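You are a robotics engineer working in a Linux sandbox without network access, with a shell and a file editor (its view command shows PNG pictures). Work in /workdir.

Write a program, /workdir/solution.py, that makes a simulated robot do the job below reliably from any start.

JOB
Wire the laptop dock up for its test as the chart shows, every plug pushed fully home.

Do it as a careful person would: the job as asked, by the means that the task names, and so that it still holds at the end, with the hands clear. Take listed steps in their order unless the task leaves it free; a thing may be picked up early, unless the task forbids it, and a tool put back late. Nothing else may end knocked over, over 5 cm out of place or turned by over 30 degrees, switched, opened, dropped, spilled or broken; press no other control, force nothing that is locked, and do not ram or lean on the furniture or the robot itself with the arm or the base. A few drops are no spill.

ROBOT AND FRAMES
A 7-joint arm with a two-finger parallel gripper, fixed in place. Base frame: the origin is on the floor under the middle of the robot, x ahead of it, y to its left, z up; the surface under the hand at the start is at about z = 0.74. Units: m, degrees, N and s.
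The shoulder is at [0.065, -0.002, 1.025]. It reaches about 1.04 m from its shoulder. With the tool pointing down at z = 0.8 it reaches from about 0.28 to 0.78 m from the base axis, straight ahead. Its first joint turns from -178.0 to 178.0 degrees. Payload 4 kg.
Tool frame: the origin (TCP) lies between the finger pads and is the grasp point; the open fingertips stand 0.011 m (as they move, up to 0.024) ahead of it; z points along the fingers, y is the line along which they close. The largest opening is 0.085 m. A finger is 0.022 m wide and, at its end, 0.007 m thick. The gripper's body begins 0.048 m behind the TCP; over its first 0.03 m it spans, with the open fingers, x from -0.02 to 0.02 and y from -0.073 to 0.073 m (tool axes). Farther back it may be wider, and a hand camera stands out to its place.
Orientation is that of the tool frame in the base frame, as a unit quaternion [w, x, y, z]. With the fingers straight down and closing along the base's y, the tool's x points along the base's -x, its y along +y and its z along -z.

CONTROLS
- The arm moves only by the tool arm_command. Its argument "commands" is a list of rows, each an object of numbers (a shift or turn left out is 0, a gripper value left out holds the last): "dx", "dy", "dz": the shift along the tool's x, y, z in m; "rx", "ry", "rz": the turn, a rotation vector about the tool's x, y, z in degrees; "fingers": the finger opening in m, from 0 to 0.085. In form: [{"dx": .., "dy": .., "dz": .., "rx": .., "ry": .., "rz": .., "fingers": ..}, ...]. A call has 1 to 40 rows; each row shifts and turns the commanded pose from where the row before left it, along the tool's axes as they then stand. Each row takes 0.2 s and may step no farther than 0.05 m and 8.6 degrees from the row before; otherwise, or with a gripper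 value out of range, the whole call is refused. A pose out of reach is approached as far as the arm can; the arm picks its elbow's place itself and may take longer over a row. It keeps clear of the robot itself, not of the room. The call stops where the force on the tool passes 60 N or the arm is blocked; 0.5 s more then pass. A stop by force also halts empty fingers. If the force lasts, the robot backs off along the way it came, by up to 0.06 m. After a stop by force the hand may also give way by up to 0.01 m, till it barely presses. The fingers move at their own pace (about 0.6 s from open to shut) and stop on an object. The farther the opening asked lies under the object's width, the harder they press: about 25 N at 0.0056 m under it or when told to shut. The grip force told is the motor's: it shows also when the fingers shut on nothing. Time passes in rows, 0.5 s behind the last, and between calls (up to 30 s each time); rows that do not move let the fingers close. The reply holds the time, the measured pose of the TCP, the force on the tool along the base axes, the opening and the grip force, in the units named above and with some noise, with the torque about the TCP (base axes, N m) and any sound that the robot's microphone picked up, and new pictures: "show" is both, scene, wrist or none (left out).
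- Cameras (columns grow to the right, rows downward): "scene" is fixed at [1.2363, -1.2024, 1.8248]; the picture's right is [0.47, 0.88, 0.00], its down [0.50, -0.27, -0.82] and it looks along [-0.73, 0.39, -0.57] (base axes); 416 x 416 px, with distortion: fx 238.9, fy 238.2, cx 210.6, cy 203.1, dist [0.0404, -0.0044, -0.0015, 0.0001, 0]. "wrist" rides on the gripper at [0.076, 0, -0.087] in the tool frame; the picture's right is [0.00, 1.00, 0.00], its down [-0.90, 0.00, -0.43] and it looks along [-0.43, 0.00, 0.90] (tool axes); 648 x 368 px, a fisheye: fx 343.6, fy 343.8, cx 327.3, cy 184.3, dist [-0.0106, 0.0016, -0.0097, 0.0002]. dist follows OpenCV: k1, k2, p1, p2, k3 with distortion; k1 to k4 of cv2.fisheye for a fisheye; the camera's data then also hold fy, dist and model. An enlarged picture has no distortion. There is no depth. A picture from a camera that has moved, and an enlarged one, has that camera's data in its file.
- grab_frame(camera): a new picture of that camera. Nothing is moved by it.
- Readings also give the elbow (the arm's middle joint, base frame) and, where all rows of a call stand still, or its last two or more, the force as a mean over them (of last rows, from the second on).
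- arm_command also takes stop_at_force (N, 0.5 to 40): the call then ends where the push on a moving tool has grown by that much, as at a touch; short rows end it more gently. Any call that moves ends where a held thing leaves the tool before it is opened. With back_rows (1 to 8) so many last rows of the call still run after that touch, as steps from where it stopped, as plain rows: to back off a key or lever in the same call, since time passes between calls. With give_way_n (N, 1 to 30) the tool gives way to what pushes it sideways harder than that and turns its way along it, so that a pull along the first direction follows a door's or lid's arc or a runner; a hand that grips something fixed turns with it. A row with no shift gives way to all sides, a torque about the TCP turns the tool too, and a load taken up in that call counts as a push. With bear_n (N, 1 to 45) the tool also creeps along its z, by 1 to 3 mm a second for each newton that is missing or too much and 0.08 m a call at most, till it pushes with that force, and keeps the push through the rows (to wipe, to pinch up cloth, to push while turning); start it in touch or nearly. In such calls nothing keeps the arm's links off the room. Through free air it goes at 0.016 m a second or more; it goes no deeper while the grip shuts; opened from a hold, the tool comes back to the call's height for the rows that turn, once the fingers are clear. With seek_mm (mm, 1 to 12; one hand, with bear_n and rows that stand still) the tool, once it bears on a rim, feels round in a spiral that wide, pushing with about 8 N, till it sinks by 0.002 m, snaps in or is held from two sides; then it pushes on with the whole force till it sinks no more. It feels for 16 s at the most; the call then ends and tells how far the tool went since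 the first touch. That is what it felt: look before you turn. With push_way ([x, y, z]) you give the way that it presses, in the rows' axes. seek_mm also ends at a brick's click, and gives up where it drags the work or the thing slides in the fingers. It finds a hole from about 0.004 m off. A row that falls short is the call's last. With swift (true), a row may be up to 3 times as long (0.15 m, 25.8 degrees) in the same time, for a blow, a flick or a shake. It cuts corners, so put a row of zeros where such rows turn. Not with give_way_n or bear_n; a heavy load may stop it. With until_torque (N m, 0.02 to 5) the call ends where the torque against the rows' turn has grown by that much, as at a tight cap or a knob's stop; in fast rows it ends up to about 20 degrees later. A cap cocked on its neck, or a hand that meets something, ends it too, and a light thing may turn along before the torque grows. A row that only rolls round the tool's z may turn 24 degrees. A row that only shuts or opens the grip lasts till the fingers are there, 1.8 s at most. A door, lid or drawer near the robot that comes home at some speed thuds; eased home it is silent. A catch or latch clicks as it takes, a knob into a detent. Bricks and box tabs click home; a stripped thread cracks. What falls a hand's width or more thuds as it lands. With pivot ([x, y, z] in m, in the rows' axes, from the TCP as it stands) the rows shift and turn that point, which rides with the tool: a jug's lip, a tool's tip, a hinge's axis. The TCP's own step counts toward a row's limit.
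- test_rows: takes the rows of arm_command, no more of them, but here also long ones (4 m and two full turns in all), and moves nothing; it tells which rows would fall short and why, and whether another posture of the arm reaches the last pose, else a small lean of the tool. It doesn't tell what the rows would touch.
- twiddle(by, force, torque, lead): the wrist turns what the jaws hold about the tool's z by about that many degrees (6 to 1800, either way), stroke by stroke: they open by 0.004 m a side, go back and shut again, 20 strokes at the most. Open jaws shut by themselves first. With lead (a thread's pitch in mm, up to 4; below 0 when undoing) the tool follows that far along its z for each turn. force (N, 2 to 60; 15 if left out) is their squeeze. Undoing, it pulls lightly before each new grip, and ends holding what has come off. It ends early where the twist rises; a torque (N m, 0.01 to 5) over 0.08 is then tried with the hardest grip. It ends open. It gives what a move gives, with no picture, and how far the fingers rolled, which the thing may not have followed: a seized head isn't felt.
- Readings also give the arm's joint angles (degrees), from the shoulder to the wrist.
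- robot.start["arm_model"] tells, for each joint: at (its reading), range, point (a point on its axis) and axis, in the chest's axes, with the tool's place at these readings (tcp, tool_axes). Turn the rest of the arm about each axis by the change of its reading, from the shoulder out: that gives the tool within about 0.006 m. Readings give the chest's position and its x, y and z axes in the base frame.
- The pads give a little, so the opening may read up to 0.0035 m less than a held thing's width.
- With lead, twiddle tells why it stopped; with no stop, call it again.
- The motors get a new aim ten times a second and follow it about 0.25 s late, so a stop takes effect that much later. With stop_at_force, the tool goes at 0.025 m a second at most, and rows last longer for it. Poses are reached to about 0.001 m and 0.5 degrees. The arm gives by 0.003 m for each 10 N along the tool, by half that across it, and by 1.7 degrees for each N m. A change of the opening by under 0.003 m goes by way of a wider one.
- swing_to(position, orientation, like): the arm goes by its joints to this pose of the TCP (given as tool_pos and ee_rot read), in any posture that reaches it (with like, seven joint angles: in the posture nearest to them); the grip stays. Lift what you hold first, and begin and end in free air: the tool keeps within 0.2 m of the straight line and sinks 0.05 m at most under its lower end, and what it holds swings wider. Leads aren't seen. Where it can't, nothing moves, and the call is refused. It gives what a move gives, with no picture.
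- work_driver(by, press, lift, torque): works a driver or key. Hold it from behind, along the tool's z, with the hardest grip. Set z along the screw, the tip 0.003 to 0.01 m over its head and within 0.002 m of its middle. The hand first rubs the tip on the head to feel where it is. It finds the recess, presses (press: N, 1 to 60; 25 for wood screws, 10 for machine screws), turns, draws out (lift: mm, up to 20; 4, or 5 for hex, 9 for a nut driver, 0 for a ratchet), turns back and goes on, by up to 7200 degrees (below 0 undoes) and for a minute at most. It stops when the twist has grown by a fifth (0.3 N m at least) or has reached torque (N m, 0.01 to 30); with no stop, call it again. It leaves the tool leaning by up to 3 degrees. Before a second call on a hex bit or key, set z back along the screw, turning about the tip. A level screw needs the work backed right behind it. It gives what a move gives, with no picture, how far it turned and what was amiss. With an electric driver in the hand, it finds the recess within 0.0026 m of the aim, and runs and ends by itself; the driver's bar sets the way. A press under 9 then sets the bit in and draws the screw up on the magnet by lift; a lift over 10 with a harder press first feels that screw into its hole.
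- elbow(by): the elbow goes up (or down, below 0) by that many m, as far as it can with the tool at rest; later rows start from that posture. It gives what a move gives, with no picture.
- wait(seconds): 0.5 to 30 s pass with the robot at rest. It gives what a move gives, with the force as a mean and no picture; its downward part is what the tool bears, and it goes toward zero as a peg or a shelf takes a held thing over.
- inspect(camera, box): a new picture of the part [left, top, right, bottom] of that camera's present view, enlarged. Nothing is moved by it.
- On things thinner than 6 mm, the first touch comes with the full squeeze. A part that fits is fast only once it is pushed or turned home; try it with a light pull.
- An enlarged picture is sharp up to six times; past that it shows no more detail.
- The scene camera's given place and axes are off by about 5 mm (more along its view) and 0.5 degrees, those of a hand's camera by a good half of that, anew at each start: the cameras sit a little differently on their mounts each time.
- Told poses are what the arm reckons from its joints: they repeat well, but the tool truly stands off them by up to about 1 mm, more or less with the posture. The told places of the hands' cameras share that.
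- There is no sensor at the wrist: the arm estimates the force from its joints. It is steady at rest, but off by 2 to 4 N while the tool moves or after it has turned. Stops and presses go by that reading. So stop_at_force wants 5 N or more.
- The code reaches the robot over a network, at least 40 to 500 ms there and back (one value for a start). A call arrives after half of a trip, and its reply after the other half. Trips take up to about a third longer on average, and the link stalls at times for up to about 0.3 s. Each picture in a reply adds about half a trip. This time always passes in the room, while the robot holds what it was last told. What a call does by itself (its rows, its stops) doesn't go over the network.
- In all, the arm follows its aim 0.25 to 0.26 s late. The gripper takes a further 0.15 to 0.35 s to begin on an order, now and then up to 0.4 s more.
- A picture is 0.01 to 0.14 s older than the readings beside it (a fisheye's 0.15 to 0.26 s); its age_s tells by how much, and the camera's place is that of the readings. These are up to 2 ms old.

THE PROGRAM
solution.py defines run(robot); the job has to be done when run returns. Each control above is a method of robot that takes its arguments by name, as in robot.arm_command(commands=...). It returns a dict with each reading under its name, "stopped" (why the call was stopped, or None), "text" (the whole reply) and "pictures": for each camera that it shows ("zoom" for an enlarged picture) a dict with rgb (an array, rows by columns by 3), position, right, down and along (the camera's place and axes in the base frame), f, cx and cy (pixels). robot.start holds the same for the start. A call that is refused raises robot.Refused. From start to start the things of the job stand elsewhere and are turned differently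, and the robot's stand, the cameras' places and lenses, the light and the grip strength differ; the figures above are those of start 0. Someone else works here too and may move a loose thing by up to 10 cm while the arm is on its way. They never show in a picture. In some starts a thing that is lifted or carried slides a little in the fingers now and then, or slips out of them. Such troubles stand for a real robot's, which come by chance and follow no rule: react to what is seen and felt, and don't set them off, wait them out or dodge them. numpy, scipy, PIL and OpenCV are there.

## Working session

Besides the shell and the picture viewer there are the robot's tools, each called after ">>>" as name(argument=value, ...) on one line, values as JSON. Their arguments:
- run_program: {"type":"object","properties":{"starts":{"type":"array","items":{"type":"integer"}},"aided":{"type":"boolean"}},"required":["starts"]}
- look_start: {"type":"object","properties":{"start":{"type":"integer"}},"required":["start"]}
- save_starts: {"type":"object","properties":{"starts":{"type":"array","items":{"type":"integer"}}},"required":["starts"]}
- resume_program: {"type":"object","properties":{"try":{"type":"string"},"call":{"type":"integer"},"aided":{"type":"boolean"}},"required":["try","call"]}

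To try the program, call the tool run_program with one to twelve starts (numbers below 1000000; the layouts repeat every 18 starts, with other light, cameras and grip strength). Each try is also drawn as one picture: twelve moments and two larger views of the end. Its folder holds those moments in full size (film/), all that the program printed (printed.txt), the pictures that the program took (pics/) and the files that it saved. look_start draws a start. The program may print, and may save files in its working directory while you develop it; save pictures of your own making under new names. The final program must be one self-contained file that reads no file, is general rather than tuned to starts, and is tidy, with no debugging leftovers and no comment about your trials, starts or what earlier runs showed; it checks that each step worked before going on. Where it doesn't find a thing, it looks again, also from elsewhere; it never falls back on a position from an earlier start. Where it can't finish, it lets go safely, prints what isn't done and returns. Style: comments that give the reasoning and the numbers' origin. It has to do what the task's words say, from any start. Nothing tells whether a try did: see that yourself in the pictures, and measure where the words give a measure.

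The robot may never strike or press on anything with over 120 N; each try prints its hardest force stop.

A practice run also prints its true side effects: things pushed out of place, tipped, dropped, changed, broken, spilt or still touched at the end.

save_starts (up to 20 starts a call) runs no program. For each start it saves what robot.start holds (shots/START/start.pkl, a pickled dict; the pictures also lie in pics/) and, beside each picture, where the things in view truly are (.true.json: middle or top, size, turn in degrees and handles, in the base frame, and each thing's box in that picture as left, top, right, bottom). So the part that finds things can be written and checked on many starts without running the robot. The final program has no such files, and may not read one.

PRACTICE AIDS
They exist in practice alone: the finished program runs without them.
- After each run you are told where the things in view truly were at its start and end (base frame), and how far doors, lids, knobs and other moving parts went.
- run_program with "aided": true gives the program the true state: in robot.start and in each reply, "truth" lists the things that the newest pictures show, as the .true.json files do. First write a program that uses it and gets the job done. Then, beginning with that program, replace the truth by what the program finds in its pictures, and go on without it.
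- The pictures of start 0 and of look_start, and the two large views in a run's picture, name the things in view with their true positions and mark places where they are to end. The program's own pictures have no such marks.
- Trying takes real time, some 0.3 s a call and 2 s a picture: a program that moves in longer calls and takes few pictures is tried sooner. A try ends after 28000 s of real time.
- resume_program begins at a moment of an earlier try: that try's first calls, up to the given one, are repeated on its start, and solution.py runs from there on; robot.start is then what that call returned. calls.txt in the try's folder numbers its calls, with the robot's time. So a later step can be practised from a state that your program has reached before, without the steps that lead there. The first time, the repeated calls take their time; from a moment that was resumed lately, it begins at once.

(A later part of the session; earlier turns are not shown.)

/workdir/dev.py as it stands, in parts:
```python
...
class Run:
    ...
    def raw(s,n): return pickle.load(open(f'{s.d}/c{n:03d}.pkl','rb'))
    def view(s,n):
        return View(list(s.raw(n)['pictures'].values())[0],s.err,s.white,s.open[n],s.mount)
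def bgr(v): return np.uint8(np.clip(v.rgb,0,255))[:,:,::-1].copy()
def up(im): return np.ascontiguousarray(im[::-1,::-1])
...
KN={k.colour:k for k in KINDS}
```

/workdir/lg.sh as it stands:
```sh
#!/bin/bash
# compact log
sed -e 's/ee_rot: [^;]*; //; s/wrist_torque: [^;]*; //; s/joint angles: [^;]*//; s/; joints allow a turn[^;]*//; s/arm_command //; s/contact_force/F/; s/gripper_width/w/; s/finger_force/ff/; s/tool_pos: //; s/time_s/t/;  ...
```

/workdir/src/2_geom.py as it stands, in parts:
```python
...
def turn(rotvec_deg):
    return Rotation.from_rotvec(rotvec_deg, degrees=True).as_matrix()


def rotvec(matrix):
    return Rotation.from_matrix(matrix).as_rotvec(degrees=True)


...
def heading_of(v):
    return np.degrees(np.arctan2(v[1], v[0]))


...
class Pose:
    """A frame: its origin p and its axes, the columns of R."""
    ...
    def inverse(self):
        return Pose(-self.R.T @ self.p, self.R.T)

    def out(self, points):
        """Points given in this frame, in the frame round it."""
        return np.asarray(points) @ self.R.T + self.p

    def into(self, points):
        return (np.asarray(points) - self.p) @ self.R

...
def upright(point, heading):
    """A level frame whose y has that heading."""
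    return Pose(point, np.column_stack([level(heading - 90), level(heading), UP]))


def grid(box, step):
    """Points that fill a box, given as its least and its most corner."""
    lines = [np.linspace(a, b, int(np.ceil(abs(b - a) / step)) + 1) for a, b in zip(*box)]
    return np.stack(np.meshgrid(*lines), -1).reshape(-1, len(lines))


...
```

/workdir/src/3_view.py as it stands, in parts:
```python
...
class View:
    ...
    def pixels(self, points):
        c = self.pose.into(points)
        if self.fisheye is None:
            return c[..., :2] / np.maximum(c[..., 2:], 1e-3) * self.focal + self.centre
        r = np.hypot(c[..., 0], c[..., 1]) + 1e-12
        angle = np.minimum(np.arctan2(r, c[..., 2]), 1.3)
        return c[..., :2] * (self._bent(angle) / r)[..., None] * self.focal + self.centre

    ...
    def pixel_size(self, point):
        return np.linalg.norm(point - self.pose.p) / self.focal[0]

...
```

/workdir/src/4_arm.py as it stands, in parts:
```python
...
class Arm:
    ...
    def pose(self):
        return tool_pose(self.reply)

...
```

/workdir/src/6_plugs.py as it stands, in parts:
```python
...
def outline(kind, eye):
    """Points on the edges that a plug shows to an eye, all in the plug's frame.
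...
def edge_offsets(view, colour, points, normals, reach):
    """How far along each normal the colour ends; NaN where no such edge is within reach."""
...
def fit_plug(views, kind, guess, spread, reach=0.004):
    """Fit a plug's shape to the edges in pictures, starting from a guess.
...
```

```bash
cd /workdir; grep '^#' runs/008_start17/log.txt | sed -n '10,400p' | grep -v 'options\|loose' | cut -c1-150 | awk '!/push/ || /snap/ || 1' | head -130; tail -1 runs/008_start17/log.txt
```

```text
# [33] chart orange 0.7491 [157]
# [39] above yellow [0.3855 0.284  0.7455] 1.0 1.0
# [41] close yellow [0.3856 0.2842 0.7451] [-0.0468 -0.0794  0.0057] [ -0.1226   0.38   -16.0568] 0.9324 1.0
# [41] grip [0.3677 0.2744 0.7667] 0.0 [-0.0157  0.      0.0245] [ 120.9511 -120.9511  -12.7125]
# [45] hold yellow [-0.198  -0.6703 -0.1259] [-0.2232  0.0501 -0.2184] 0.4948 0.8158
# [47] hold yellow [ 0.0596  0.0015 -0.0623] [ 0.0903  0.0458 -0.095 ] 0.5052 0.9737
# [47] socket [ 0.03  -0.    -0.157]
# [48] at [ -0.2268 -15.9497   0.4837] [ 0.39 -0.06 -1.44]
# [49] push 0.001 0.0004 [ 0.5585  0.3184 -1.63  ] []
# [50] push 0.003 0.0021 [-0.6092  2.5736 -1.69  ] []
# [51] push 0.005 0.0049 [-0.4679  2.9555 -1.35  ] []
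# [52] push 0.0065 0.0055 [-0.9912  2.9977 -1.28  ] []
# [53] push 0.008 0.0061 [-0.4119  4.1718 -1.78  ] []
# [54] push 0.0095 0.0071 [-0.2148  6.2224 -2.26  ] []
# [55] push 0.011 0.0077 [-1.1773  8.3858 -3.89  ] []
# [56] push 0.0125 0.0086 [-1.0934 10.493  -4.53  ] []
# [57] push 0.014 0.011 [-1.2336  7.7635 -3.43  ] ['snap']
# [58] push 0.0155 0.0126 [-1.043   8.3788 -3.86  ] ['snap']
# [59] push 0.017 0.0128 [-1.0228 10.7335 -4.78  ] ['snap']
# [60] push 0.0185 0.0128 [-0.1327 12.8127 -5.4   ] ['snap']
# [61] push 0.02 0.0129 [-0.1201 16.4614 -6.29  ] ['snap']
# [62] push 0.0215 0.0129 [ 0.4589 18.6254 -6.66  ] ['snap']
# [63] hold yellow [-0.0332  0.0746  0.0978] [ 0.4552 -0.0271  0.1132] 0.5052 1.0
# [64] relax 0.013 [-0.1249 11.052  -4.75  ]
# [68] seat dock NET [-0.1989  0.0703  0.0305] 1.0 1.0
# [74] above yellow [0.3496 0.3533 0.7459] 0.5566 0.2368
# [76] close yellow [0.3493 0.3538 0.747 ] [-0.1192 -0.0564  0.0074] [ 0.5217  3.7791 -5.3348] 0.4854 0.1711
# [76] TROUBLE the plug has moved
# [84] above blue [0.5264 0.1152 0.7438] 0.9483 1.0
# [86] close blue [0.5267 0.1155 0.7433] [ 0.1744 -0.1023  0.0037] [ 0.213   0.2138 -5.2144] 0.9825 1.0
# [86] grip [0.5096 0.1013 0.7667] 0.0 [-0.0171  0.      0.0263] [ 120.9511 -120.9511  -12.7125]
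# [90] hold blue [-0.2644 -0.5932 -0.5606] [-1.6902 -0.0271  0.044 ] 0.4818 0.6316
# [92] hold blue [ 0.0262  0.1118 -0.1757] [-0.2439  0.0067 -0.0227] 0.5 0.7632
# [92] socket [-0.0356 -0.     -0.0953]
# [93] at [ -0.03   -11.9637   0.3486] [-0.84 -1.14 -2.27]
# [94] push 0.001 0.0002 [ 0.6715  0.5872 -2.71  ] []
# [95] push 0.003 0.0015 [ 0.1405  2.2062 -2.68  ] []
# [96] push 0.005 0.0026 [ 0.8116  3.8541 -2.9   ] []
# [97] push 0.0065 0.003 [ 0.0684  5.4589 -3.69  ] []
# [98] push 0.008 0.0034 [ 0.7462  7.8775 -4.1   ] []
# [99] push 0.0095 0.004 [ 1.1696  9.8576 -4.8   ] []
# [100] push 0.011 0.0076 [ 1.0787  7.5453 -4.05  ] ['snap']
# [101] push 0.0125 0.0082 [ 1.2268  8.5848 -5.62  ] ['snap']
# [102] push 0.014 0.0083 [ 2.2228 10.8692 -6.51  ] ['snap']
# [103] push 0.0155 0.0082 [ 1.7977 12.9479 -6.72  ] ['snap']
# [104] push 0.017 0.0083 [ 3.4155 16.2932 -7.9   ] ['snap']
# [105] push 0.0185 0.0084 [ 2.9127 18.2517 -8.4   ] ['snap']
# [106] hold blue [-0.0614  0.0744 -0.0251] [ 0.2284 -0.0092  0.0546] 0.4727 0.5263
# [107] relax 0.0084 [ 2.1587 12.0076 -6.74  ]
# [111] seat disk DATA [ 0.4026 -0.2003 -0.2128] 0.9655 1.0
# [117] above black [0.3571 0.2143 0.7445] 0.9365 1.0
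# [124] close black [0.3571 0.2146 0.7441] [-0.0152 -0.1522  0.0047] [-0.13   -0.0531 -3.8693] 0.9109 1.0
# [124] grip [0.3405 0.2001 0.7665] 0.0 [-0.0171  0.      0.0257] [ 120.9511 -120.9511  -12.7125]
# [128] hold black [-0.2404 -1.5167 -0.3528] [-0.8683 -0.0249 -0.0107] 0.3193 1.0
# [130] hold black [-0.0147  0.1724 -0.1996] [-1.1432 -0.0029 -0.0457] 0.4153 0.75
# [130] socket [ 0.1186 -0.     -0.1722]
# [131] at [ -0.5353 -11.5135  -0.3432] [ 0.   -0.3   0.96]
# [132] push 0.001 0.0009 [0.8055 1.4428 1.44  ] []
# [133] push 0.003 0.0016 [0.5924 3.6631 0.5   ] []
# [134] push 0.005 0.0026 [0.8389 6.0178 0.31  ] []
# [135] push 0.0065 0.0034 [0.3361 7.948  0.06  ] []
# [136] push 0.008 0.0038 [ 0.5124  8.9593 -0.22  ] []
# [137] push 0.0095 0.006 [-0.0739  7.6791  0.08  ] []
# [138] push 0.011 0.0077 [-0.3993  7.778   0.46  ] ['snap']
# [139] push 0.0125 0.0079 [-0.2019  9.1923 -0.26  ] ['snap']
# [140] push 0.014 0.008 [ 0.2144 11.335  -1.08  ] ['snap']
# [141] push 0.0155 0.008 [ 0.3396 16.2707 -4.24  ] ['snap']
# [142] push 0.017 0.0081 [ 1.0107 18.0175 -4.88  ] ['snap']
# [143] push 0.0185 0.0085 [ 0.3593 19.884  -4.98  ] ['snap']
# [144] hold black [-0.0185 -0.0931  0.7611] [3.4779 0.0109 0.0869] 0.3361 1.0
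# [145] relax 0.0085 [-0.3381 13.5692 -1.46  ]
# [149] seat dock VIDEO [-0.1772  0.0255  0.0421] 0.8492 1.0
# [155] above black [0.1782 0.427  0.7445] 0.8095 1.0
# [157] close black [0.1787 0.4272 0.744 ] [-0.2913 -0.1282  0.004 ] [ 1.8122 -0.4133 -2.4971] 0.9677 0.75
# [157] grip [0.1624 0.4123 0.7665] 0.0 [-0.0171 -0.      0.0257] [ 120.9511 -120.9511  -12.7125]
# [161] hold black [-0.2395 -0.8959 -0.4138] [-1.2039 -0.0122  0.0891] 0.3136 1.0
# [163] hold black [ 0.0128  0.1911 -0.1577] [-1.0429  0.0003  0.0123] 0.3729 0.75
# [163] socket [ 0.0257 -0.      0.146 ]
# [164] at [ -0.2335 -12.757    0.1086] [ 0.17 -0.04  0.61]
# [165] push 0.001 0.0003 [0.6777 2.5883 0.61  ] []
# [166] push 0.003 0.0012 [0.359 3.769 0.1  ] []
# [167] push 0.005 0.0024 [ 0.0823  6.1801 -0.61  ] []
# [168] push 0.0065 0.0028 [ 0.1242  7.4105 -0.79  ] []
# [169] push 0.008 0.0037 [-0.9797  9.3051 -1.34  ] []
# [170] push 0.0095 0.004 [-1.0721 10.4718 -1.32  ] []
# [171] push 0.011 0.0063 [-0.187   7.4245 -0.45  ] []
# [172] push 0.0125 0.008 [ 0.2222  9.6875 -2.62  ] ['snap']
# [173] push 0.014 0.008 [-0.7621 13.1165 -3.2   ] ['snap']
# [174] push 0.0155 0.0081 [-0.4801 15.0117 -3.61  ] ['snap']
# [175] push 0.017 0.0081 [-1.4782 17.6488 -4.47  ] ['snap']
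# [176] push 0.0185 0.0083 [-1.4089 20.9015 -4.93  ] ['snap']
# [177] hold black [-0.01   -0.1383  0.6836] [ 3.1838  0.0311 -0.0392] 0.3025 1.0
# [178] relax 0.0083 [-0.7903 12.9468 -3.17  ]
# [182] seat monitor VIDEO [-0.2637 -0.1943  0.0175] 0.8571 1.0
# [188] above red [0.6392 0.0185 0.7447] 0.9722 1.0
# [190] close red [0.6396 0.0189 0.744 ] [ 0.3226 -0.0907  0.0044] [ 0.4988  0.1796 -5.2597] 0.9811 1.0
# [190] grip [0.6225 0.0047 0.7668] 0.0 [-0.0171  0.      0.0259] [ 120.9511 -120.9511  -12.7125]
# [194] hold red [-0.2532 -2.1319 -0.2528] [-0.4805 -0.0422  0.1008] 0.54 1.0
# [196] hold red [-0.0182  0.0843 -0.1058] [-0.0754 -0.0047  0.0083] 0.57 0.9706
# [196] socket [ 0.014   0.     -0.2944]
# [197] at [ -0.0155 -11.7302   0.7958] [-1.45 -0.82 -1.19]
# [198] push 0.001 -0.0002 [ 0.2684  0.8204 -4.41  ] []
# [199] push 0.003 0.0013 [ 1.9996  3.5717 -3.85  ] []
# [200] push 0.005 0.0022 [ 2.4514  5.3255 -4.86  ] []
# [201] push 0.0065 0.0024 [ 2.0406  7.0083 -5.28  ] []
# [202] push 0.008 0.0031 [ 2.9521  8.5997 -5.85  ] []
# [203] push 0.0095 0.0059 [ 2.9247  6.4076 -5.26  ] ['snap']
# [204] push 0.011 0.007 [ 2.6702  6.2519 -5.02  ] ['snap']
# [205] push 0.0125 0.0073 [ 3.0585  7.8714 -5.74  ] ['snap']
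# [206] push 0.014 0.0073 [ 4.5917 10.5944 -8.01  ] ['snap']
# [207] push 0.0155 0.0074 [ 5.4387 14.2434 -8.93  ] ['snap']
# [208] push 0.017 0.0074 [ 6.6472 15.7642 -9.7   ] ['snap']
# [209] push 0.0185 0.0075 [  6.293  17.348 -10.11 ] ['snap']
# [210] hold red [-0.0545  0.0455  0.0938] [ 0.4974 -0.0083  0.0566] 0.59 0.5588
# [211] relax 0.0076 [ 4.478  12.0793 -8.67  ]
# [215] seat supply 19 V [ 0.2448 -0.2275 -0.0825] 1.0 1.0
# [219] above yellow [0.3483 0.3553 0.7466] 0.5566 0.3684
# [221] close yellow [0.3487 0.3543 0.7478] [-0.1195 -0.0564  0.0082] [ -0.4033 -17.863   -3.0908] 0.8927 0.75
# [221] grip [0.3335 0.3407 0.7684] 0.1376 [-0.0157  0.      0.0245] [ 120.9511 -120.9511  -12.7125]
# [225] hold yellow [-0.3457 -3.5329 -0.2802] [-0.3673  0.0094 -0.0946] 0.2268 0.5
# [227] hold yellow [-0.0201  0.1053 -0.7049] [-1.9928  0.0141 -0.0116] 0.3579 1.0
# [227] socket [ 0.0741  0.     -0.2361]
# [228] at [ -0.2349 -15.8204   0.3885] [-0.19 -0.01 -1.47]
# [229] push 0.001 0.0002 [-0.2277  3.5072 -4.27  ] []
# [230] push 0.003 0.0027 [ 0.6704  3.2176 -4.07  ] []
# [231] push 0.005 0.0036 [-0.0726  4.4972 -4.8   ] []
# [232] push 0.0065 0.0043 [-0.0452  6.6892 -5.49  ] []
# [233] push 0.008 0.0046 [-0.0457  7.764  -5.85  ] []
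# [234] push 0.0095 0.0053 [-0.2798  9.6802 -6.74  ] []
# [235] push 0.011 0.0058 [-0.6128 11.0448 -7.25  ] []
# [340] real seconds 726.4312 cpu 29.5709
```

View /workdir/runs/008_start17/film.png

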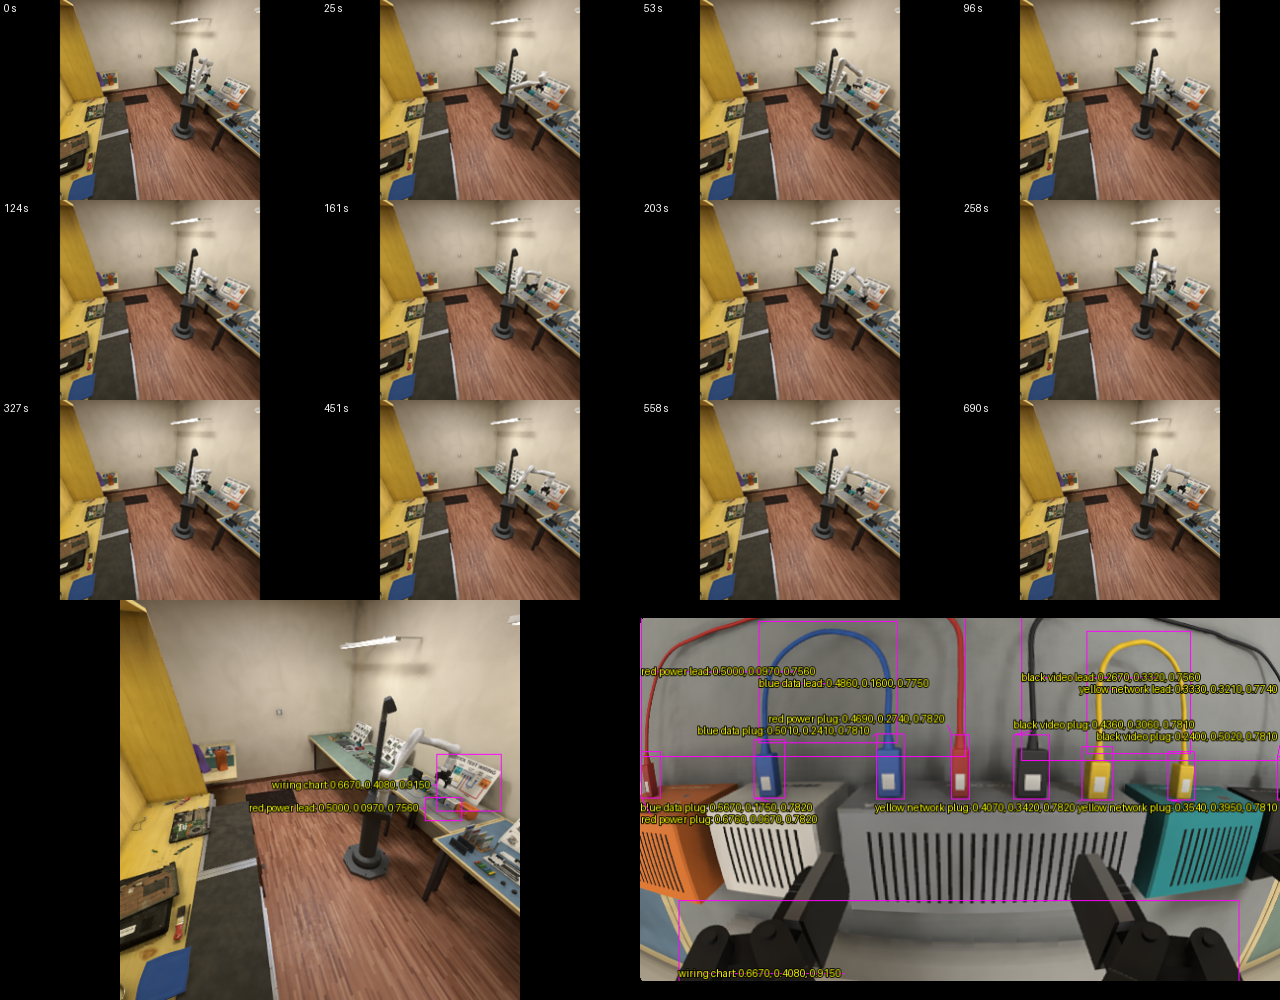

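```bash
cd /workdir && ./lg.sh runs/008_start17 250 | awk '/^(18[7-9]|19[0-4]|22[0-5]|25[0-9]|26[0-9]|27[0-9]|28[0-9]) / || /^# \[(190|221|25.|26.|27.|28.)\]/' | grep -v 'inspect\|grab_frame' | cut -c1-230
```

```text
187 rows=12 {} :: t: 395.0; [0.6579, 0.038, 0.8679]; F: [0.5, -1.4, -0.1]; w: 0.0852; ff: 0.1; 
189 rows=9 {} :: t: 398.5; [0.6116, -0.005, 0.8354]; F: [1.2, -0.3, 0.6]; w: 0.0192; ff: 0.1; 
# [190] close red [0.6396 0.0189 0.744 ] [ 0.3226 -0.0907  0.0044] [ 0.4988  0.1796 -5.2597] 0.9811 1.0
# [190] grip [0.6225 0.0047 0.7668] 0.0 [-0.0171  0.      0.0259] [ 120.9511 -120.9511  -12.7125]
191 rows=6 {} :: t: 401.3; [0.6194, 0.0021, 0.7861]; F: [1.9, -0.5, 0.8]; w: 0.0192; ff: 0.1; 
192 rows=6 {'stop_at_force': 10} :: t: 403.6; [0.6226, 0.0042, 0.767]; F: [-1.3, 0.6, -0.8]; w: 0.0192; ff: 0.0; 
193 rows=3 {} :: t: 405.5; [0.6227, 0.0044, 0.7673]; F: [-1.3, 0.7, -1.0]; mean force: [-1.45, 0.66, -1.08]; w: 0.0108; ff: 21.5; 
220 rows=10 {} :: t: 459.7; [0.3215, 0.329, 0.8349]; F: [1.7, 0.9, -0.3]; w: 0.0232; ff: 0.0; 
# [221] close yellow [0.3487 0.3543 0.7478] [-0.1195 -0.0564  0.0082] [ -0.4033 -17.863   -3.0908] 0.8927 0.75
# [221] grip [0.3335 0.3407 0.7684] 0.1376 [-0.0157  0.      0.0245] [ 120.9511 -120.9511  -12.7125]
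222 rows=6 {} :: t: 462.5; [0.3307, 0.3371, 0.788]; F: [1.2, 0.6, 1.1]; w: 0.0232; ff: 0.0; 
223 rows=7 {'stop_at_force': 10} :: t: 464.8; [0.3336, 0.3404, 0.7694]; F: [-0.3, -0.8, -0.3]; w: 0.0232; ff: 0.0; 
224 rows=3 {} :: t: 466.7; [0.3342, 0.3409, 0.7695]; F: [-0.6, -1.0, -0.6]; mean force: [-0.63, -0.97, -0.54]; w: 0.0152; ff: 21.8; 
# [250] loose [('blue', 2.49, [0.045, -0.049], 26), ('red', 2.41, [0.033, -0.049], -7)]
# [250] options [('dock DATA', 5.2), ('dock POWER', 6.8)]
251 rows=13 {} :: t: 519.5; [0.4859, 0.2506, 0.867]; F: [-1.0, 0.3, -0.2]; w: 0.0848; ff: 0.1; 
# [252] above blue [0.4608 0.2358 0.7444] 1.0 1.0
253 rows=11 {} :: t: 523.3; [0.4473, 0.1944, 0.8348]; F: [-0.7, 0.3, -0.5]; w: 0.0236; ff: 0.0; 
# [254] close blue [0.461  0.2358 0.7433] [ 0.0515 -0.0621  0.0037] [ 0.6341  0.0652 26.2719] 0.9823 1.0
# [254] grip [0.4523 0.21   0.7667] 4.1293 [-0.022   0.      0.0274] [ 120.9511 -120.9511  -12.7125]
255 rows=6 {} :: t: 526.1; [0.4508, 0.2065, 0.7859]; F: [-1.1, 0.2, 1.3]; w: 0.0236; ff: 0.1; 
256 rows=6 {'stop_at_force': 10} :: t: 528.3; [0.4524, 0.2088, 0.7722]; F: [0.5, 1.1, 0.1]; w: 0.0236; ff: 0.0; ; stopped in row 6: the force on the tool changed by as much as was asked; the commanded pose now lies on the row's li
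# [256] TROUBLE a finger met something beside the plug
257 rows=3 {} :: t: 530.0; [0.4524, 0.2089, 0.7725]; F: [0.7, 0.9, 0.7]; mean force: [0.59, 0.99, 0.37]; w: 0.0316; ff: 0.1; 
258 rows=5 {} :: t: 531.9; [0.4492, 0.1995, 0.8212]; F: [-1.0, 0.7, -1.9]; w: 0.0316; ff: 0.1; 
259 rows=11 {} :: t: 535.0; [0.5161, 0.1258, 0.9505]; F: [-0.3, -0.5, -1.0]; mean force: [-0.29, -0.59, -0.93]; w: 0.0852; ff: 0.1; 
# [260] loose [('blue', 2.83, [0.046, -0.049], 27), ('red', 2.27, [0.031, -0.049], -3)]
# [260] options [('dock DATA', 5.0), ('dock POWER', 5.1)]
261 rows=10 {} :: t: 538.9; [0.4864, 0.2488, 0.8676]; F: [-0.5, -1.7, -1.8]; w: 0.0852; ff: 0.0; 
# [262] above blue [0.4614 0.2347 0.7438] 0.931 1.0
263 rows=10 {} :: t: 542.5; [0.4477, 0.1964, 0.8353]; F: [0.1, 0.2, 0.1]; w: 0.0244; ff: 0.0; 
# [264] close blue [0.4615 0.2347 0.7441] [ 0.0524 -0.0626  0.0048] [-0.4857  0.2549 25.6279] 0.9693 1.0
# [264] grip [0.4524 0.2091 0.7667] 2.7981 [-0.022  -0.      0.0274] [ 120.9511 -120.9511  -12.7125]
265 rows=6 {} :: t: 545.4; [0.4509, 0.2052, 0.786]; F: [0.1, -0.3, -0.1]; w: 0.0244; ff: 0.0; 
266 rows=6 {'stop_at_force': 10} :: t: 547.6; [0.4534, 0.208, 0.772]; F: [0.5, -0.4, 0.9]; w: 0.0244; ff: 0.1; ; stopped in row 6: the force on the tool changed by as much as was asked; the commanded pose now lies on the row's lin
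# [266] TROUBLE a finger met something beside the plug
267 rows=3 {} :: t: 549.3; [0.4534, 0.2081, 0.7722]; F: [0.7, 0.0, 0.8]; mean force: [0.73, -0.11, 0.65]; w: 0.032; ff: 0.2; 
268 rows=5 {} :: t: 551.2; [0.4499, 0.1986, 0.8208]; F: [-0.8, 0.8, -2.1]; w: 0.0324; ff: 0.0; 
269 rows=11 {} :: t: 554.3; [0.5146, 0.1259, 0.9501]; F: [1.1, -0.6, -0.7]; mean force: [1.28, -0.52, -0.47]; w: 0.0852; ff: 0.1; 
# [270] loose [('blue', 2.87, [0.046, -0.049], 27), ('red', 2.32, [0.03, -0.05], -2)]
# [270] options [('dock DATA', 5.7), ('dock POWER', 4.6)]
271 rows=11 {} :: t: 558.4; [0.4676, 0.2632, 0.8677]; F: [-0.1, -0.3, -0.3]; w: 0.0852; ff: 0.1; 
# [272] above red [0.4493 0.2454 0.7446] 1.0 1.0
273 rows=9 {} :: t: 561.8; [0.4188, 0.2184, 0.835]; F: [1.2, 0.9, -0.4]; w: 0.0192; ff: 0.1; 
# [274] close red [0.4495 0.2453 0.7443] [ 0.0287 -0.0651  0.0049] [-0.4635 -0.7533 -2.7741] 0.9667 1.0
# [274] grip [0.4294 0.2271 0.7668] 2.4847 [-0.022   0.      0.0269] [ 120.9511 -120.9511  -12.7125]
275 rows=6 {} :: t: 564.6; [0.4256, 0.2244, 0.7859]; F: [1.2, 0.6, -0.5]; w: 0.0192; ff: 0.1; 
276 rows=6 {'stop_at_force': 10} :: t: 566.9; [0.4288, 0.2271, 0.771]; F: [-1.5, -0.6, 1.7]; w: 0.0192; ff: 0.0; ; stopped in row 6: the force on the tool changed by as much as was asked; the commanded pose now lies on the row's l
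# [276] TROUBLE a finger met something beside the plug
277 rows=3 {} :: t: 568.8; [0.4288, 0.2273, 0.7713]; F: [-1.1, 0.3, 1.2]; mean force: [-1.21, 0.05, 1.1]; w: 0.0268; ff: 0.0; 
278 rows=5 {} :: t: 570.7; [0.4213, 0.2198, 0.8194]; F: [-0.3, -1.5, -0.5]; w: 0.0272; ff: 0.0; 
279 rows=12 {} :: t: 574.0; [0.5155, 0.1258, 0.9499]; F: [-1.7, -1.6, 0.1]; mean force: [-1.81, -1.74, 0.21]; w: 0.0852; ff: 0.1; 
# [280] loose [('blue', 3.0, [0.046, -0.049], 28), ('red', 2.24, [0.03, -0.051], -2)]
# [280] options [('dock DATA', 5.3), ('dock POWER', 5.5)]
281 rows=10 {} :: t: 577.9; [0.4871, 0.2483, 0.8671]; F: [-0.7, -1.3, 0.4]; w: 0.0852; ff: 0.1; 
# [282] above blue [0.4621 0.2343 0.7442] 1.0 1.0
283 rows=11 {} :: t: 581.8; [0.4439, 0.1833, 0.8335]; F: [-1.4, 0.1, -0.5]; w: 0.0244; ff: 0.1; 
# [284] close blue [0.4622 0.2345 0.7446] [ 0.0532 -0.0622  0.0049] [ 1.4824 -3.3101 26.0507] 0.9204 1.0
# [284] grip [0.4522 0.2054 0.7672] 2.0899 [-0.0211  0.      0.0319] [ 116.4034 -116.4034  -20.5251]
285 rows=6 {} :: t: 584.6; [0.4503, 0.1988, 0.7857]; F: [-0.8, 0.0, 0.1]; w: 0.0244; ff: 0.1; 
286 rows=6 {'stop_at_force': 10} :: t: 586.7; [0.4527, 0.2054, 0.767]; F: [0.8, 0.6, -0.1]; w: 0.0244; ff: 0.1; 
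287 rows=3 {} :: t: 588.6; [0.4527, 0.2053, 0.7671]; F: [0.9, 0.6, 0.0]; mean force: [0.79, 0.59, 0.0]; w: 0.016; ff: 21.9; 
# [288] hold blue [-0.2938 -1.9257 -0.3593] [-0.7481 -0.0326  0.0582] 0.4245 1.0
289 rows=14 {} :: t: 592.9; [0.4716, 0.2104, 0.8033]; F: [-0.6, 0.9, 0.7]; mean force: [-0.44, 0.78, 0.5]; w: 0.016; ff: 21.6; 
```

```bash
cd /workdir && grep -h ' ROW ' runs/007*/log.txt runs/008*/log.txt | cut -c1-150; grep -h 'options\|loose' runs/008_start17/log.txt | head -12 | cut -c1-330; grep -h 'seek\|TROUBLE\|real sec' runs/008*/log.txt | cut -c1-200; python3 - <<'EOF'
from dev import *
r=Run('runs/008_start17')
ims=[]
for n in (74,76,219,221,225,227,252,254,128,130,144,196):
    v=r.view(n); im=up(bgr(v)); print(n,im.shape,end=';'); im=cv2.resize(im,(400,400),interpolation=cv2.INTER_AREA); cv2.putText(im,str(n),(3,14),0,0.5,(0,255,255),1); ims.append(im)
cv2.imwrite('v/a.png',vw.grid(ims,4))
EOF
```

```text
# [32] ROW [0.4634 0.3002 0.7412] 44.7558 [ 0.0006 -0.0027  0.002 ] [ 0.1057 -0.0963 -0.1564] [0.9916 1.0112 0.9972]
# [27] ROW [0.4993 0.266  0.7418] 44.9643 [-0.0026 -0.0006 -0.0016] [-0.0891 -0.1553 -0.1562] [1.0388 1.0222 0.939 ]
# [27] ROW [0.5357 0.4417 0.7418] 44.8697 [0.0004 0.0019 0.0014] [-0.2684 -0.0691  0.1674] [1.0132 1.0185 0.9683]
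# [31] ROW [0.4637 0.301  0.7404] 45.013 [ 0.0001 -0.002   0.0024] [-0.1262  0.366  -0.0854] [1.0239 1.012  0.9641]
# [24] ROW [0.2152 0.5908 0.7416] 89.9475 [-0.0011 -0.0035 -0.0028] [-0.1737 -0.0266  0.0483] [1.0276 0.9885 0.9839]
# [31] ROW [0.3941 0.3713 0.7415] 44.9657 [-0.0051 -0.0042  0.0053] [-0.2968  0.2687  0.0043] [1.0308 1.0189 0.9503]
# [24] ROW [0.5337 0.3012 0.7414] 44.9863 [-0.0012  0.0003 -0.0006] [-0.1767  0.2067 -0.1655] [0.985 1.026 0.989]
# [27] ROW [0.2157 0.591  0.7403] 90.0684 [0.0016 0.0001 0.    ] [-0.0534 -0.3599  0.0955] [1.0421 1.0117 0.9462]
# [31] ROW [0.4634 0.301  0.7395] 44.9759 [ 0.0007 -0.0014  0.0014] [ 0.0169  0.2719 -0.0646] [1.0198 1.0143 0.9659]
# [24] ROW [0.2152 0.5909 0.7405] 89.9697 [-0.0012 -0.0034 -0.0032] [-0.1109 -0.0234  0.0229] [1.0277 0.9888 0.9836]
# [24] ROW [0.5332 0.3017 0.7398] 44.8835 [-0.0001  0.     -0.0011] [-0.1289  0.0737 -0.0989] [0.9845 1.0281 0.9874]
# [35] loose [('yellow', 2.65, [-0.043, -0.068], -15), ('yellow', 2.61, [-0.115, -0.047], -15), ('blue', 3.09, [0.177, -0.088], -6), ('blue', 2.8, [0.084, -0.079], -4), ('black', 2.57, [-0.014, -0.137], -2), ('black', 1.05, [-0.015, -0.237], 179), ('red', 2.35, [0.326, -0.076], -8), ('red', 2.33, [0.033, -0.049], -5)]
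# [37] loose [('yellow', 3.0, [-0.114, -0.048], -17), ('yellow', 2.65, [-0.043, -0.068], -15), ('blue', 3.09, [0.177, -0.088], -6), ('blue', 2.8, [0.084, -0.079], -4), ('black', 2.98, [-0.289, -0.113], -5), ('black', 2.64, [-0.013, -0.137], -5), ('red', 2.44, [0.034, -0.049], -7), ('red', 2.35, [0.326, -0.076], -8)]
# [37] options [('dock NET', 0.0), ('switch 2', 0.3), ('dock DATA', 1.5), ('disk DATA', 0.9), ('dock VIDEO', 3.3), ('monitor VIDEO', 1.5), ('dock POWER', 1.8), ('supply 19 V', 2.1)]
# [70] loose [('yellow', 2.42, [-0.119, -0.044], -1), ('blue', 2.44, [0.083, -0.079], -5), ('blue', 0.71, [0.07, -0.158], 168), ('black', 2.73, [-0.29, -0.114], -4), ('black', 2.72, [-0.014, -0.137], -5), ('red', 2.59, [0.033, -0.05], -7)]
# [72] loose [('yellow', 2.42, [-0.119, -0.044], -1), ('blue', 3.05, [0.177, -0.087], -6), ('blue', 2.8, [0.084, -0.079], -4), ('black', 2.73, [-0.29, -0.114], -4), ('black', 2.72, [-0.014, -0.137], -5), ('red', 2.59, [0.033, -0.05], -7), ('red', 2.31, [0.325, -0.076], -7)]
# [72] options [('switch 2', 0.4), ('dock DATA', 1.2), ('disk DATA', 0.6), ('dock VIDEO', 1.1), ('monitor VIDEO', 1.2), ('dock POWER', 1.5), ('supply 19 V', 1.8)]
# [80] loose [('yellow', 2.41, [-0.119, -0.044], -2), ('blue', 2.48, [0.084, -0.079], -5), ('black', 2.99, [-0.289, -0.114], -4), ('black', 2.73, [-0.013, -0.138], -5), ('red', 2.59, [0.034, -0.05], -7)]
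# [82] loose [('yellow', 2.41, [-0.119, -0.044], -2), ('blue', 3.08, [0.177, -0.087], -7), ('blue', 2.86, [0.084, -0.079], -5), ('black', 2.99, [-0.289, -0.114], -4), ('black', 2.73, [-0.013, -0.138], -5), ('red', 2.59, [0.034, -0.05], -7), ('red', 2.39, [0.326, -0.076], -8)]
# [82] options [('switch 2', 1.9), ('dock DATA', 1.2), ('disk DATA', 0.6), ('dock VIDEO', 1.0), ('monitor VIDEO', 1.2), ('dock POWER', 1.5), ('supply 19 V', 1.8)]
# [113] loose [('yellow', 2.05, [-0.121, -0.044], -2), ('blue', 2.87, [0.044, -0.049], 28), ('black', 2.58, [-0.014, -0.137], -3), ('black', 1.04, [0.391, -0.244], -97), ('red', 2.26, [0.032, -0.049], -4), ('red', 2.24, [0.325, -0.076], -7)]
# [115] loose [('yellow', 2.46, [-0.119, -0.044], 0), ('blue', 2.87, [0.044, -0.049], 28), ('black', 2.86, [-0.289, -0.113], -4), ('black', 2.8, [-0.013, -0.137], -5), ('red', 2.55, [0.033, -0.049], -7), ('red', 2.24, [0.325, -0.076], -7)]
# [115] options [('switch 2', 1.9), ('dock DATA', 5.3), ('dock VIDEO', 0.6), ('monitor VIDEO', 0.9), ('dock POWER', 7.1), ('supply 19 V', 1.5)]
# [305] real seconds 625.9694 cpu 24.7098
# [76] TROUBLE the plug has moved
# [256] TROUBLE a finger met something beside the plug
# [266] TROUBLE a finger met something beside the plug
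# [276] TROUBLE a finger met something beside the plug
# [340] real seconds 726.4312 cpu 29.5709
# [302] real seconds 683.6392 cpu 25.9069
# [292] real seconds 586.04 cpu 26.3786
74 (648, 648, 3);76 (648, 648, 3);219 (648, 648, 3);221 (648, 648, 3);225 (648, 648, 3);227 (648, 648, 3);252 (648, 648, 3);254 (648, 648, 3);128 (648, 648, 3);130 (648, 648, 3);144 (648, 648, 3);196 (648, 648, 3);
```

View /workdir/v/a.png

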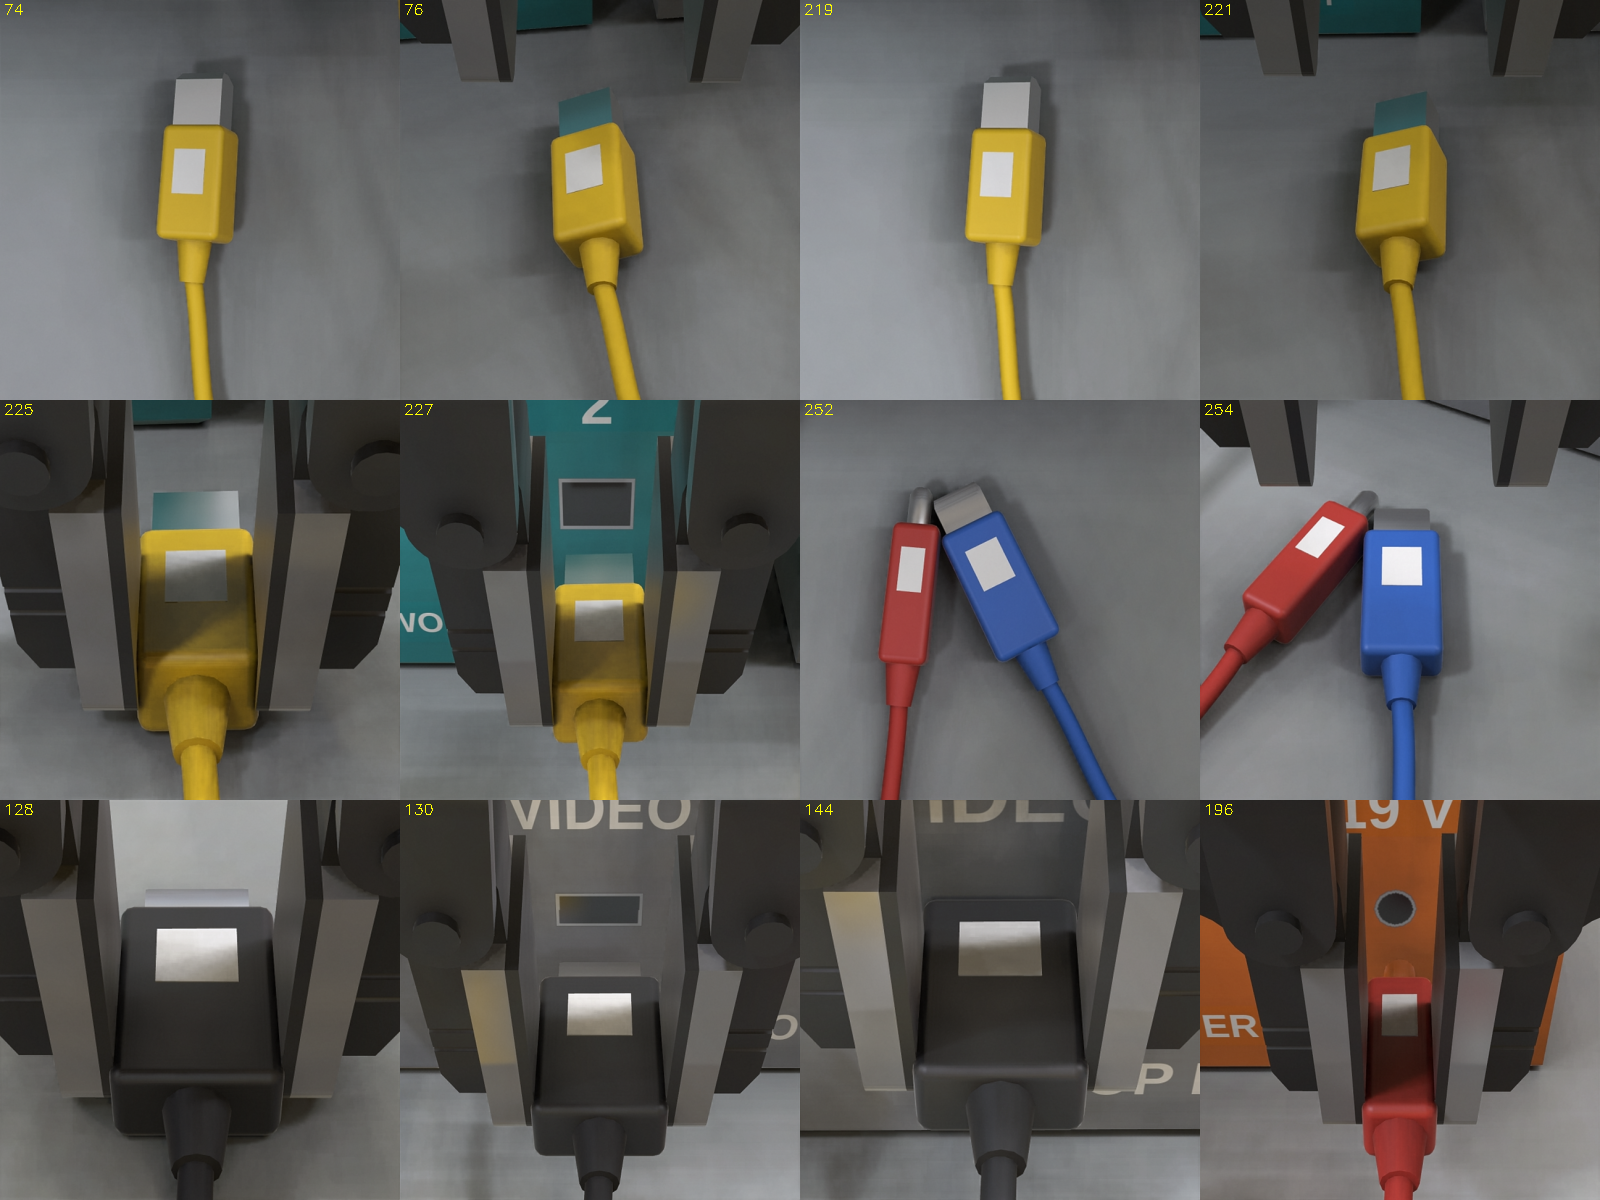

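```bash
cd /workdir && cat >> dev.py <<'EOF'
def events(r,key):
    return [(int(re.match(r'# \[(\d+)',l)[1]),l.split('] ',1)[1]) for l in r.log if re.match(r'# \[\d+\] '+key,l)]
def nums(s): return np.array(re.findall(r'-?\d+\.?\d*',s),float)
def true_pose(r,n,kind,near):
    T=[t for t in r.raw(n)['truth'] if t['name'].startswith(kind.colour) and 'plug' in t['name']]
    if not T: return None
    t=min(T,key=lambda t:np.linalg.norm(t['centre']-near))
    p=upright(t['centre'],t['yaw']+90); return p*Pose([0,-(kind.tip-kind.body-0.009)/2,0],np.eye(3))
def draw2(im,v,kind,pose):
    P,N,L=outline(kind,pose.into(v.pose.p)); o=edge_offsets(v,kind.colour,pose.out(P),N@pose.R.T,0.0006)
    tol=0.00025+0.7*v.pixel_size(pose.p)
    for uv,e in zip(v.pixels(pose.out(P)),o): cv2.circle(im,tuple(np.int32(np.round(uv*16))),28,(255,0,255) if np.isnan(e) else (0,255,0) if abs(e)<tol else (255,255,0),-1,cv2.LINE_AA,4)
    return im
EOF
cat > t5.py <<'EOF'
from dev import *
ims=[]
for d in sorted(glob.glob('runs/008*')):
    r=Run(d); H=events(r,'hold'); A=events(r,'above')
    for n,l in events(r,'close'):
        kind=KN[l.split()[1]]; x=nums(l); pose=Pose(x[:3],r.row.R@turn(x[6:9]))
        h=[m for m,_ in H if m==n+4]
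        if not h: continue
        v=r.view(h[0])
        g=Pose(pose.p,upright(pose.p,heading_of(-v.tool.R[:,0])).R)
        f=fit_plug([v],kind,g,(1,5,5,5,1,1))
        c=g.inverse()*f.pose
        print(d[-2:],kind.colour[:3],'z-h/2 %.1f'%(1000*(x[5]-kind.height/2)),'abs %.1f'%(1000*(x[5]+r.row.p[2]-0.74-kind.height/2)),'inhand',(c.p*1000).round(1),rotvec(c.R).round(1),round(f.body,2),round(f.label,2))
        if d.endswith('t9') and len(ims)<8: ims.append(up(draw2(bgr(v),v,kind,f.pose))[100:,124:524])
cv2.imwrite('v/a.png',vw.grid(ims[::2],4))
EOF
python3 t5.py
```

```text
t0 yel z-h/2 -1.3 abs -1.0 inhand [-0.   0.7 -0.6] [ 0.3 -0.   0.2] 0.55 1.0
t0 yel z-h/2 -0.2 abs 0.1 inhand [ 0.3  1.6 -1.2] [ 0.2 -0.   0.1] 0.57 1.0
t0 blu z-h/2 -0.5 abs -0.2 inhand [ 0.4  0.2 -0.5] [-1.2  0.1 -0.1] 0.46 0.63
t0 blu z-h/2 0.4 abs 0.7 inhand [-0.3  0.8 -1.5] [-0.9 -0.1  0.5] 0.47 0.66
t0 bla z-h/2 -0.6 abs -0.3 inhand [ 1.1  4.2 -3.2] [1.  0.1 0. ] 0.86 0.84
t0 red z-h/2 -1.5 abs -1.2 inhand [ 0.5  0.5 -1.2] [-1.2  0.   0.3] 0.59 0.56
t0 bla z-h/2 0.4 abs 0.7 inhand [ 0.4  3.5 -3.2] [-0.5  0.1  0.1] 0.87 0.75
t0 red z-h/2 -0.9 abs -0.6 inhand [ 0.6  0.3 -0.4] [0.  0.1 0.1] 0.47 0.94
17 yel z-h/2 -0.8 abs -1.3 inhand [-0.9  0.4 -0.7] [-0.7 -0.  -0.3] 0.51 0.82
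17 blu z-h/2 -1.3 abs -1.8 inhand [-0.2  0.5 -0.4] [-0.8 -0.   0.1] 0.5 0.63
17 bla z-h/2 -0.8 abs -1.3 inhand [-0.6  3.2 -2.6] [ 1.1 -0.1  0.1] 0.9 1.0
17 bla z-h/2 -1.5 abs -2.0 inhand [-0.7  3.4 -2.7] [ 0.5  0.1 -0.2] 0.88 0.98
17 red z-h/2 -1.1 abs -1.6 inhand [-0.3 -0.1 -0.2] [ 0.4 -0.  -0. ] 0.58 1.0
17 yel z-h/2 1.7 abs 1.2 inhand [-0.5  1.1 -3.1] [-2.5 -0.3  0.4] 0.52 0.53
17 blu z-h/2 -0.1 abs -0.6 inhand [ 0.2  0.8 -1.6] [ 0.  -0.   0.2] 0.5 1.0
17 red z-h/2 -0.2 abs -0.7 inhand [ 0.1  0.9 -1.4] [-1.2  0.   0.1] 0.54 0.62
18 yel z-h/2 -0.7 abs -0.2 inhand [-1.1 -0.1  0. ] [ 0.1 -0.2  0.3] 0.48 1.0
18 yel z-h/2 -0.7 abs -0.2 inhand [ 0.1  1.5 -0.9] [ 0.3  0.1 -0.1] 0.55 1.0
18 blu z-h/2 -0.8 abs -0.3 inhand [ 0.3  0.4 -0.2] [-0.6  0.1 -0.4] 0.44 0.34
18 blu z-h/2 -1.5 abs -1.0 inhand [-0.5  0.7 -1.1] [-0.6 -0.1  0. ] 0.47 0.68
18 bla z-h/2 -1.2 abs -0.7 inhand [-0.3  3.9 -2.5] [ 0.8 -0.1 -0.1] 0.88 1.0
18 red z-h/2 -1.1 abs -0.6 inhand [-0.   0.7 -1. ] [-1.1  0.  -0.1] 0.58 0.62
18 bla z-h/2 0.9 abs 1.4 inhand [-0.6  2.6 -2.4] [-1.6  0.  -0. ] 0.72 0.8
18 red z-h/2 -1.2 abs -0.7 inhand [-0.2  0.8 -0.6] [ 0.2  0.  -0.3] 0.59 0.94
t9 yel z-h/2 -0.3 abs -0.5 inhand [-1.2  1.1 -1. ] [-1.7 -0.1 -0.2] 0.51 0.84
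t9 blu z-h/2 -0.9 abs -1.1 inhand [-1.6  0.9 -0.5] [-0.3 -0.2  0.1] 0.47 0.76
t9 blu z-h/2 -0.7 abs -0.9 inhand [-1.8  1.2 -0.4] [-0.7  0.  -0.3] 0.46 0.87
t9 yel z-h/2 0.4 abs 0.2 inhand [-1.7  0.  -1.6] [ 0.1 -0.2 -0.2] 0.43 0.97
t9 bla z-h/2 -1.8 abs -2.0 inhand [-2.2  4.4 -2.4] [ 0.6 -0.1 -0.2] 0.83 0.8
t9 bla z-h/2 -1.4 abs -1.6 inhand [-1.8  4.3 -2.9] [ 1.8 -0.  -0.3] 0.8 0.75
t9 red z-h/2 -1.1 abs -1.3 inhand [-1.1 -0.  -0.1] [-1.4  0.  -0. ] 0.5 0.74
t9 red z-h/2 -1.2 abs -1.4 inhand [-1.4  0.2  0.4] [ 0.2 -0.  -0. ] 0.51 0.79
```

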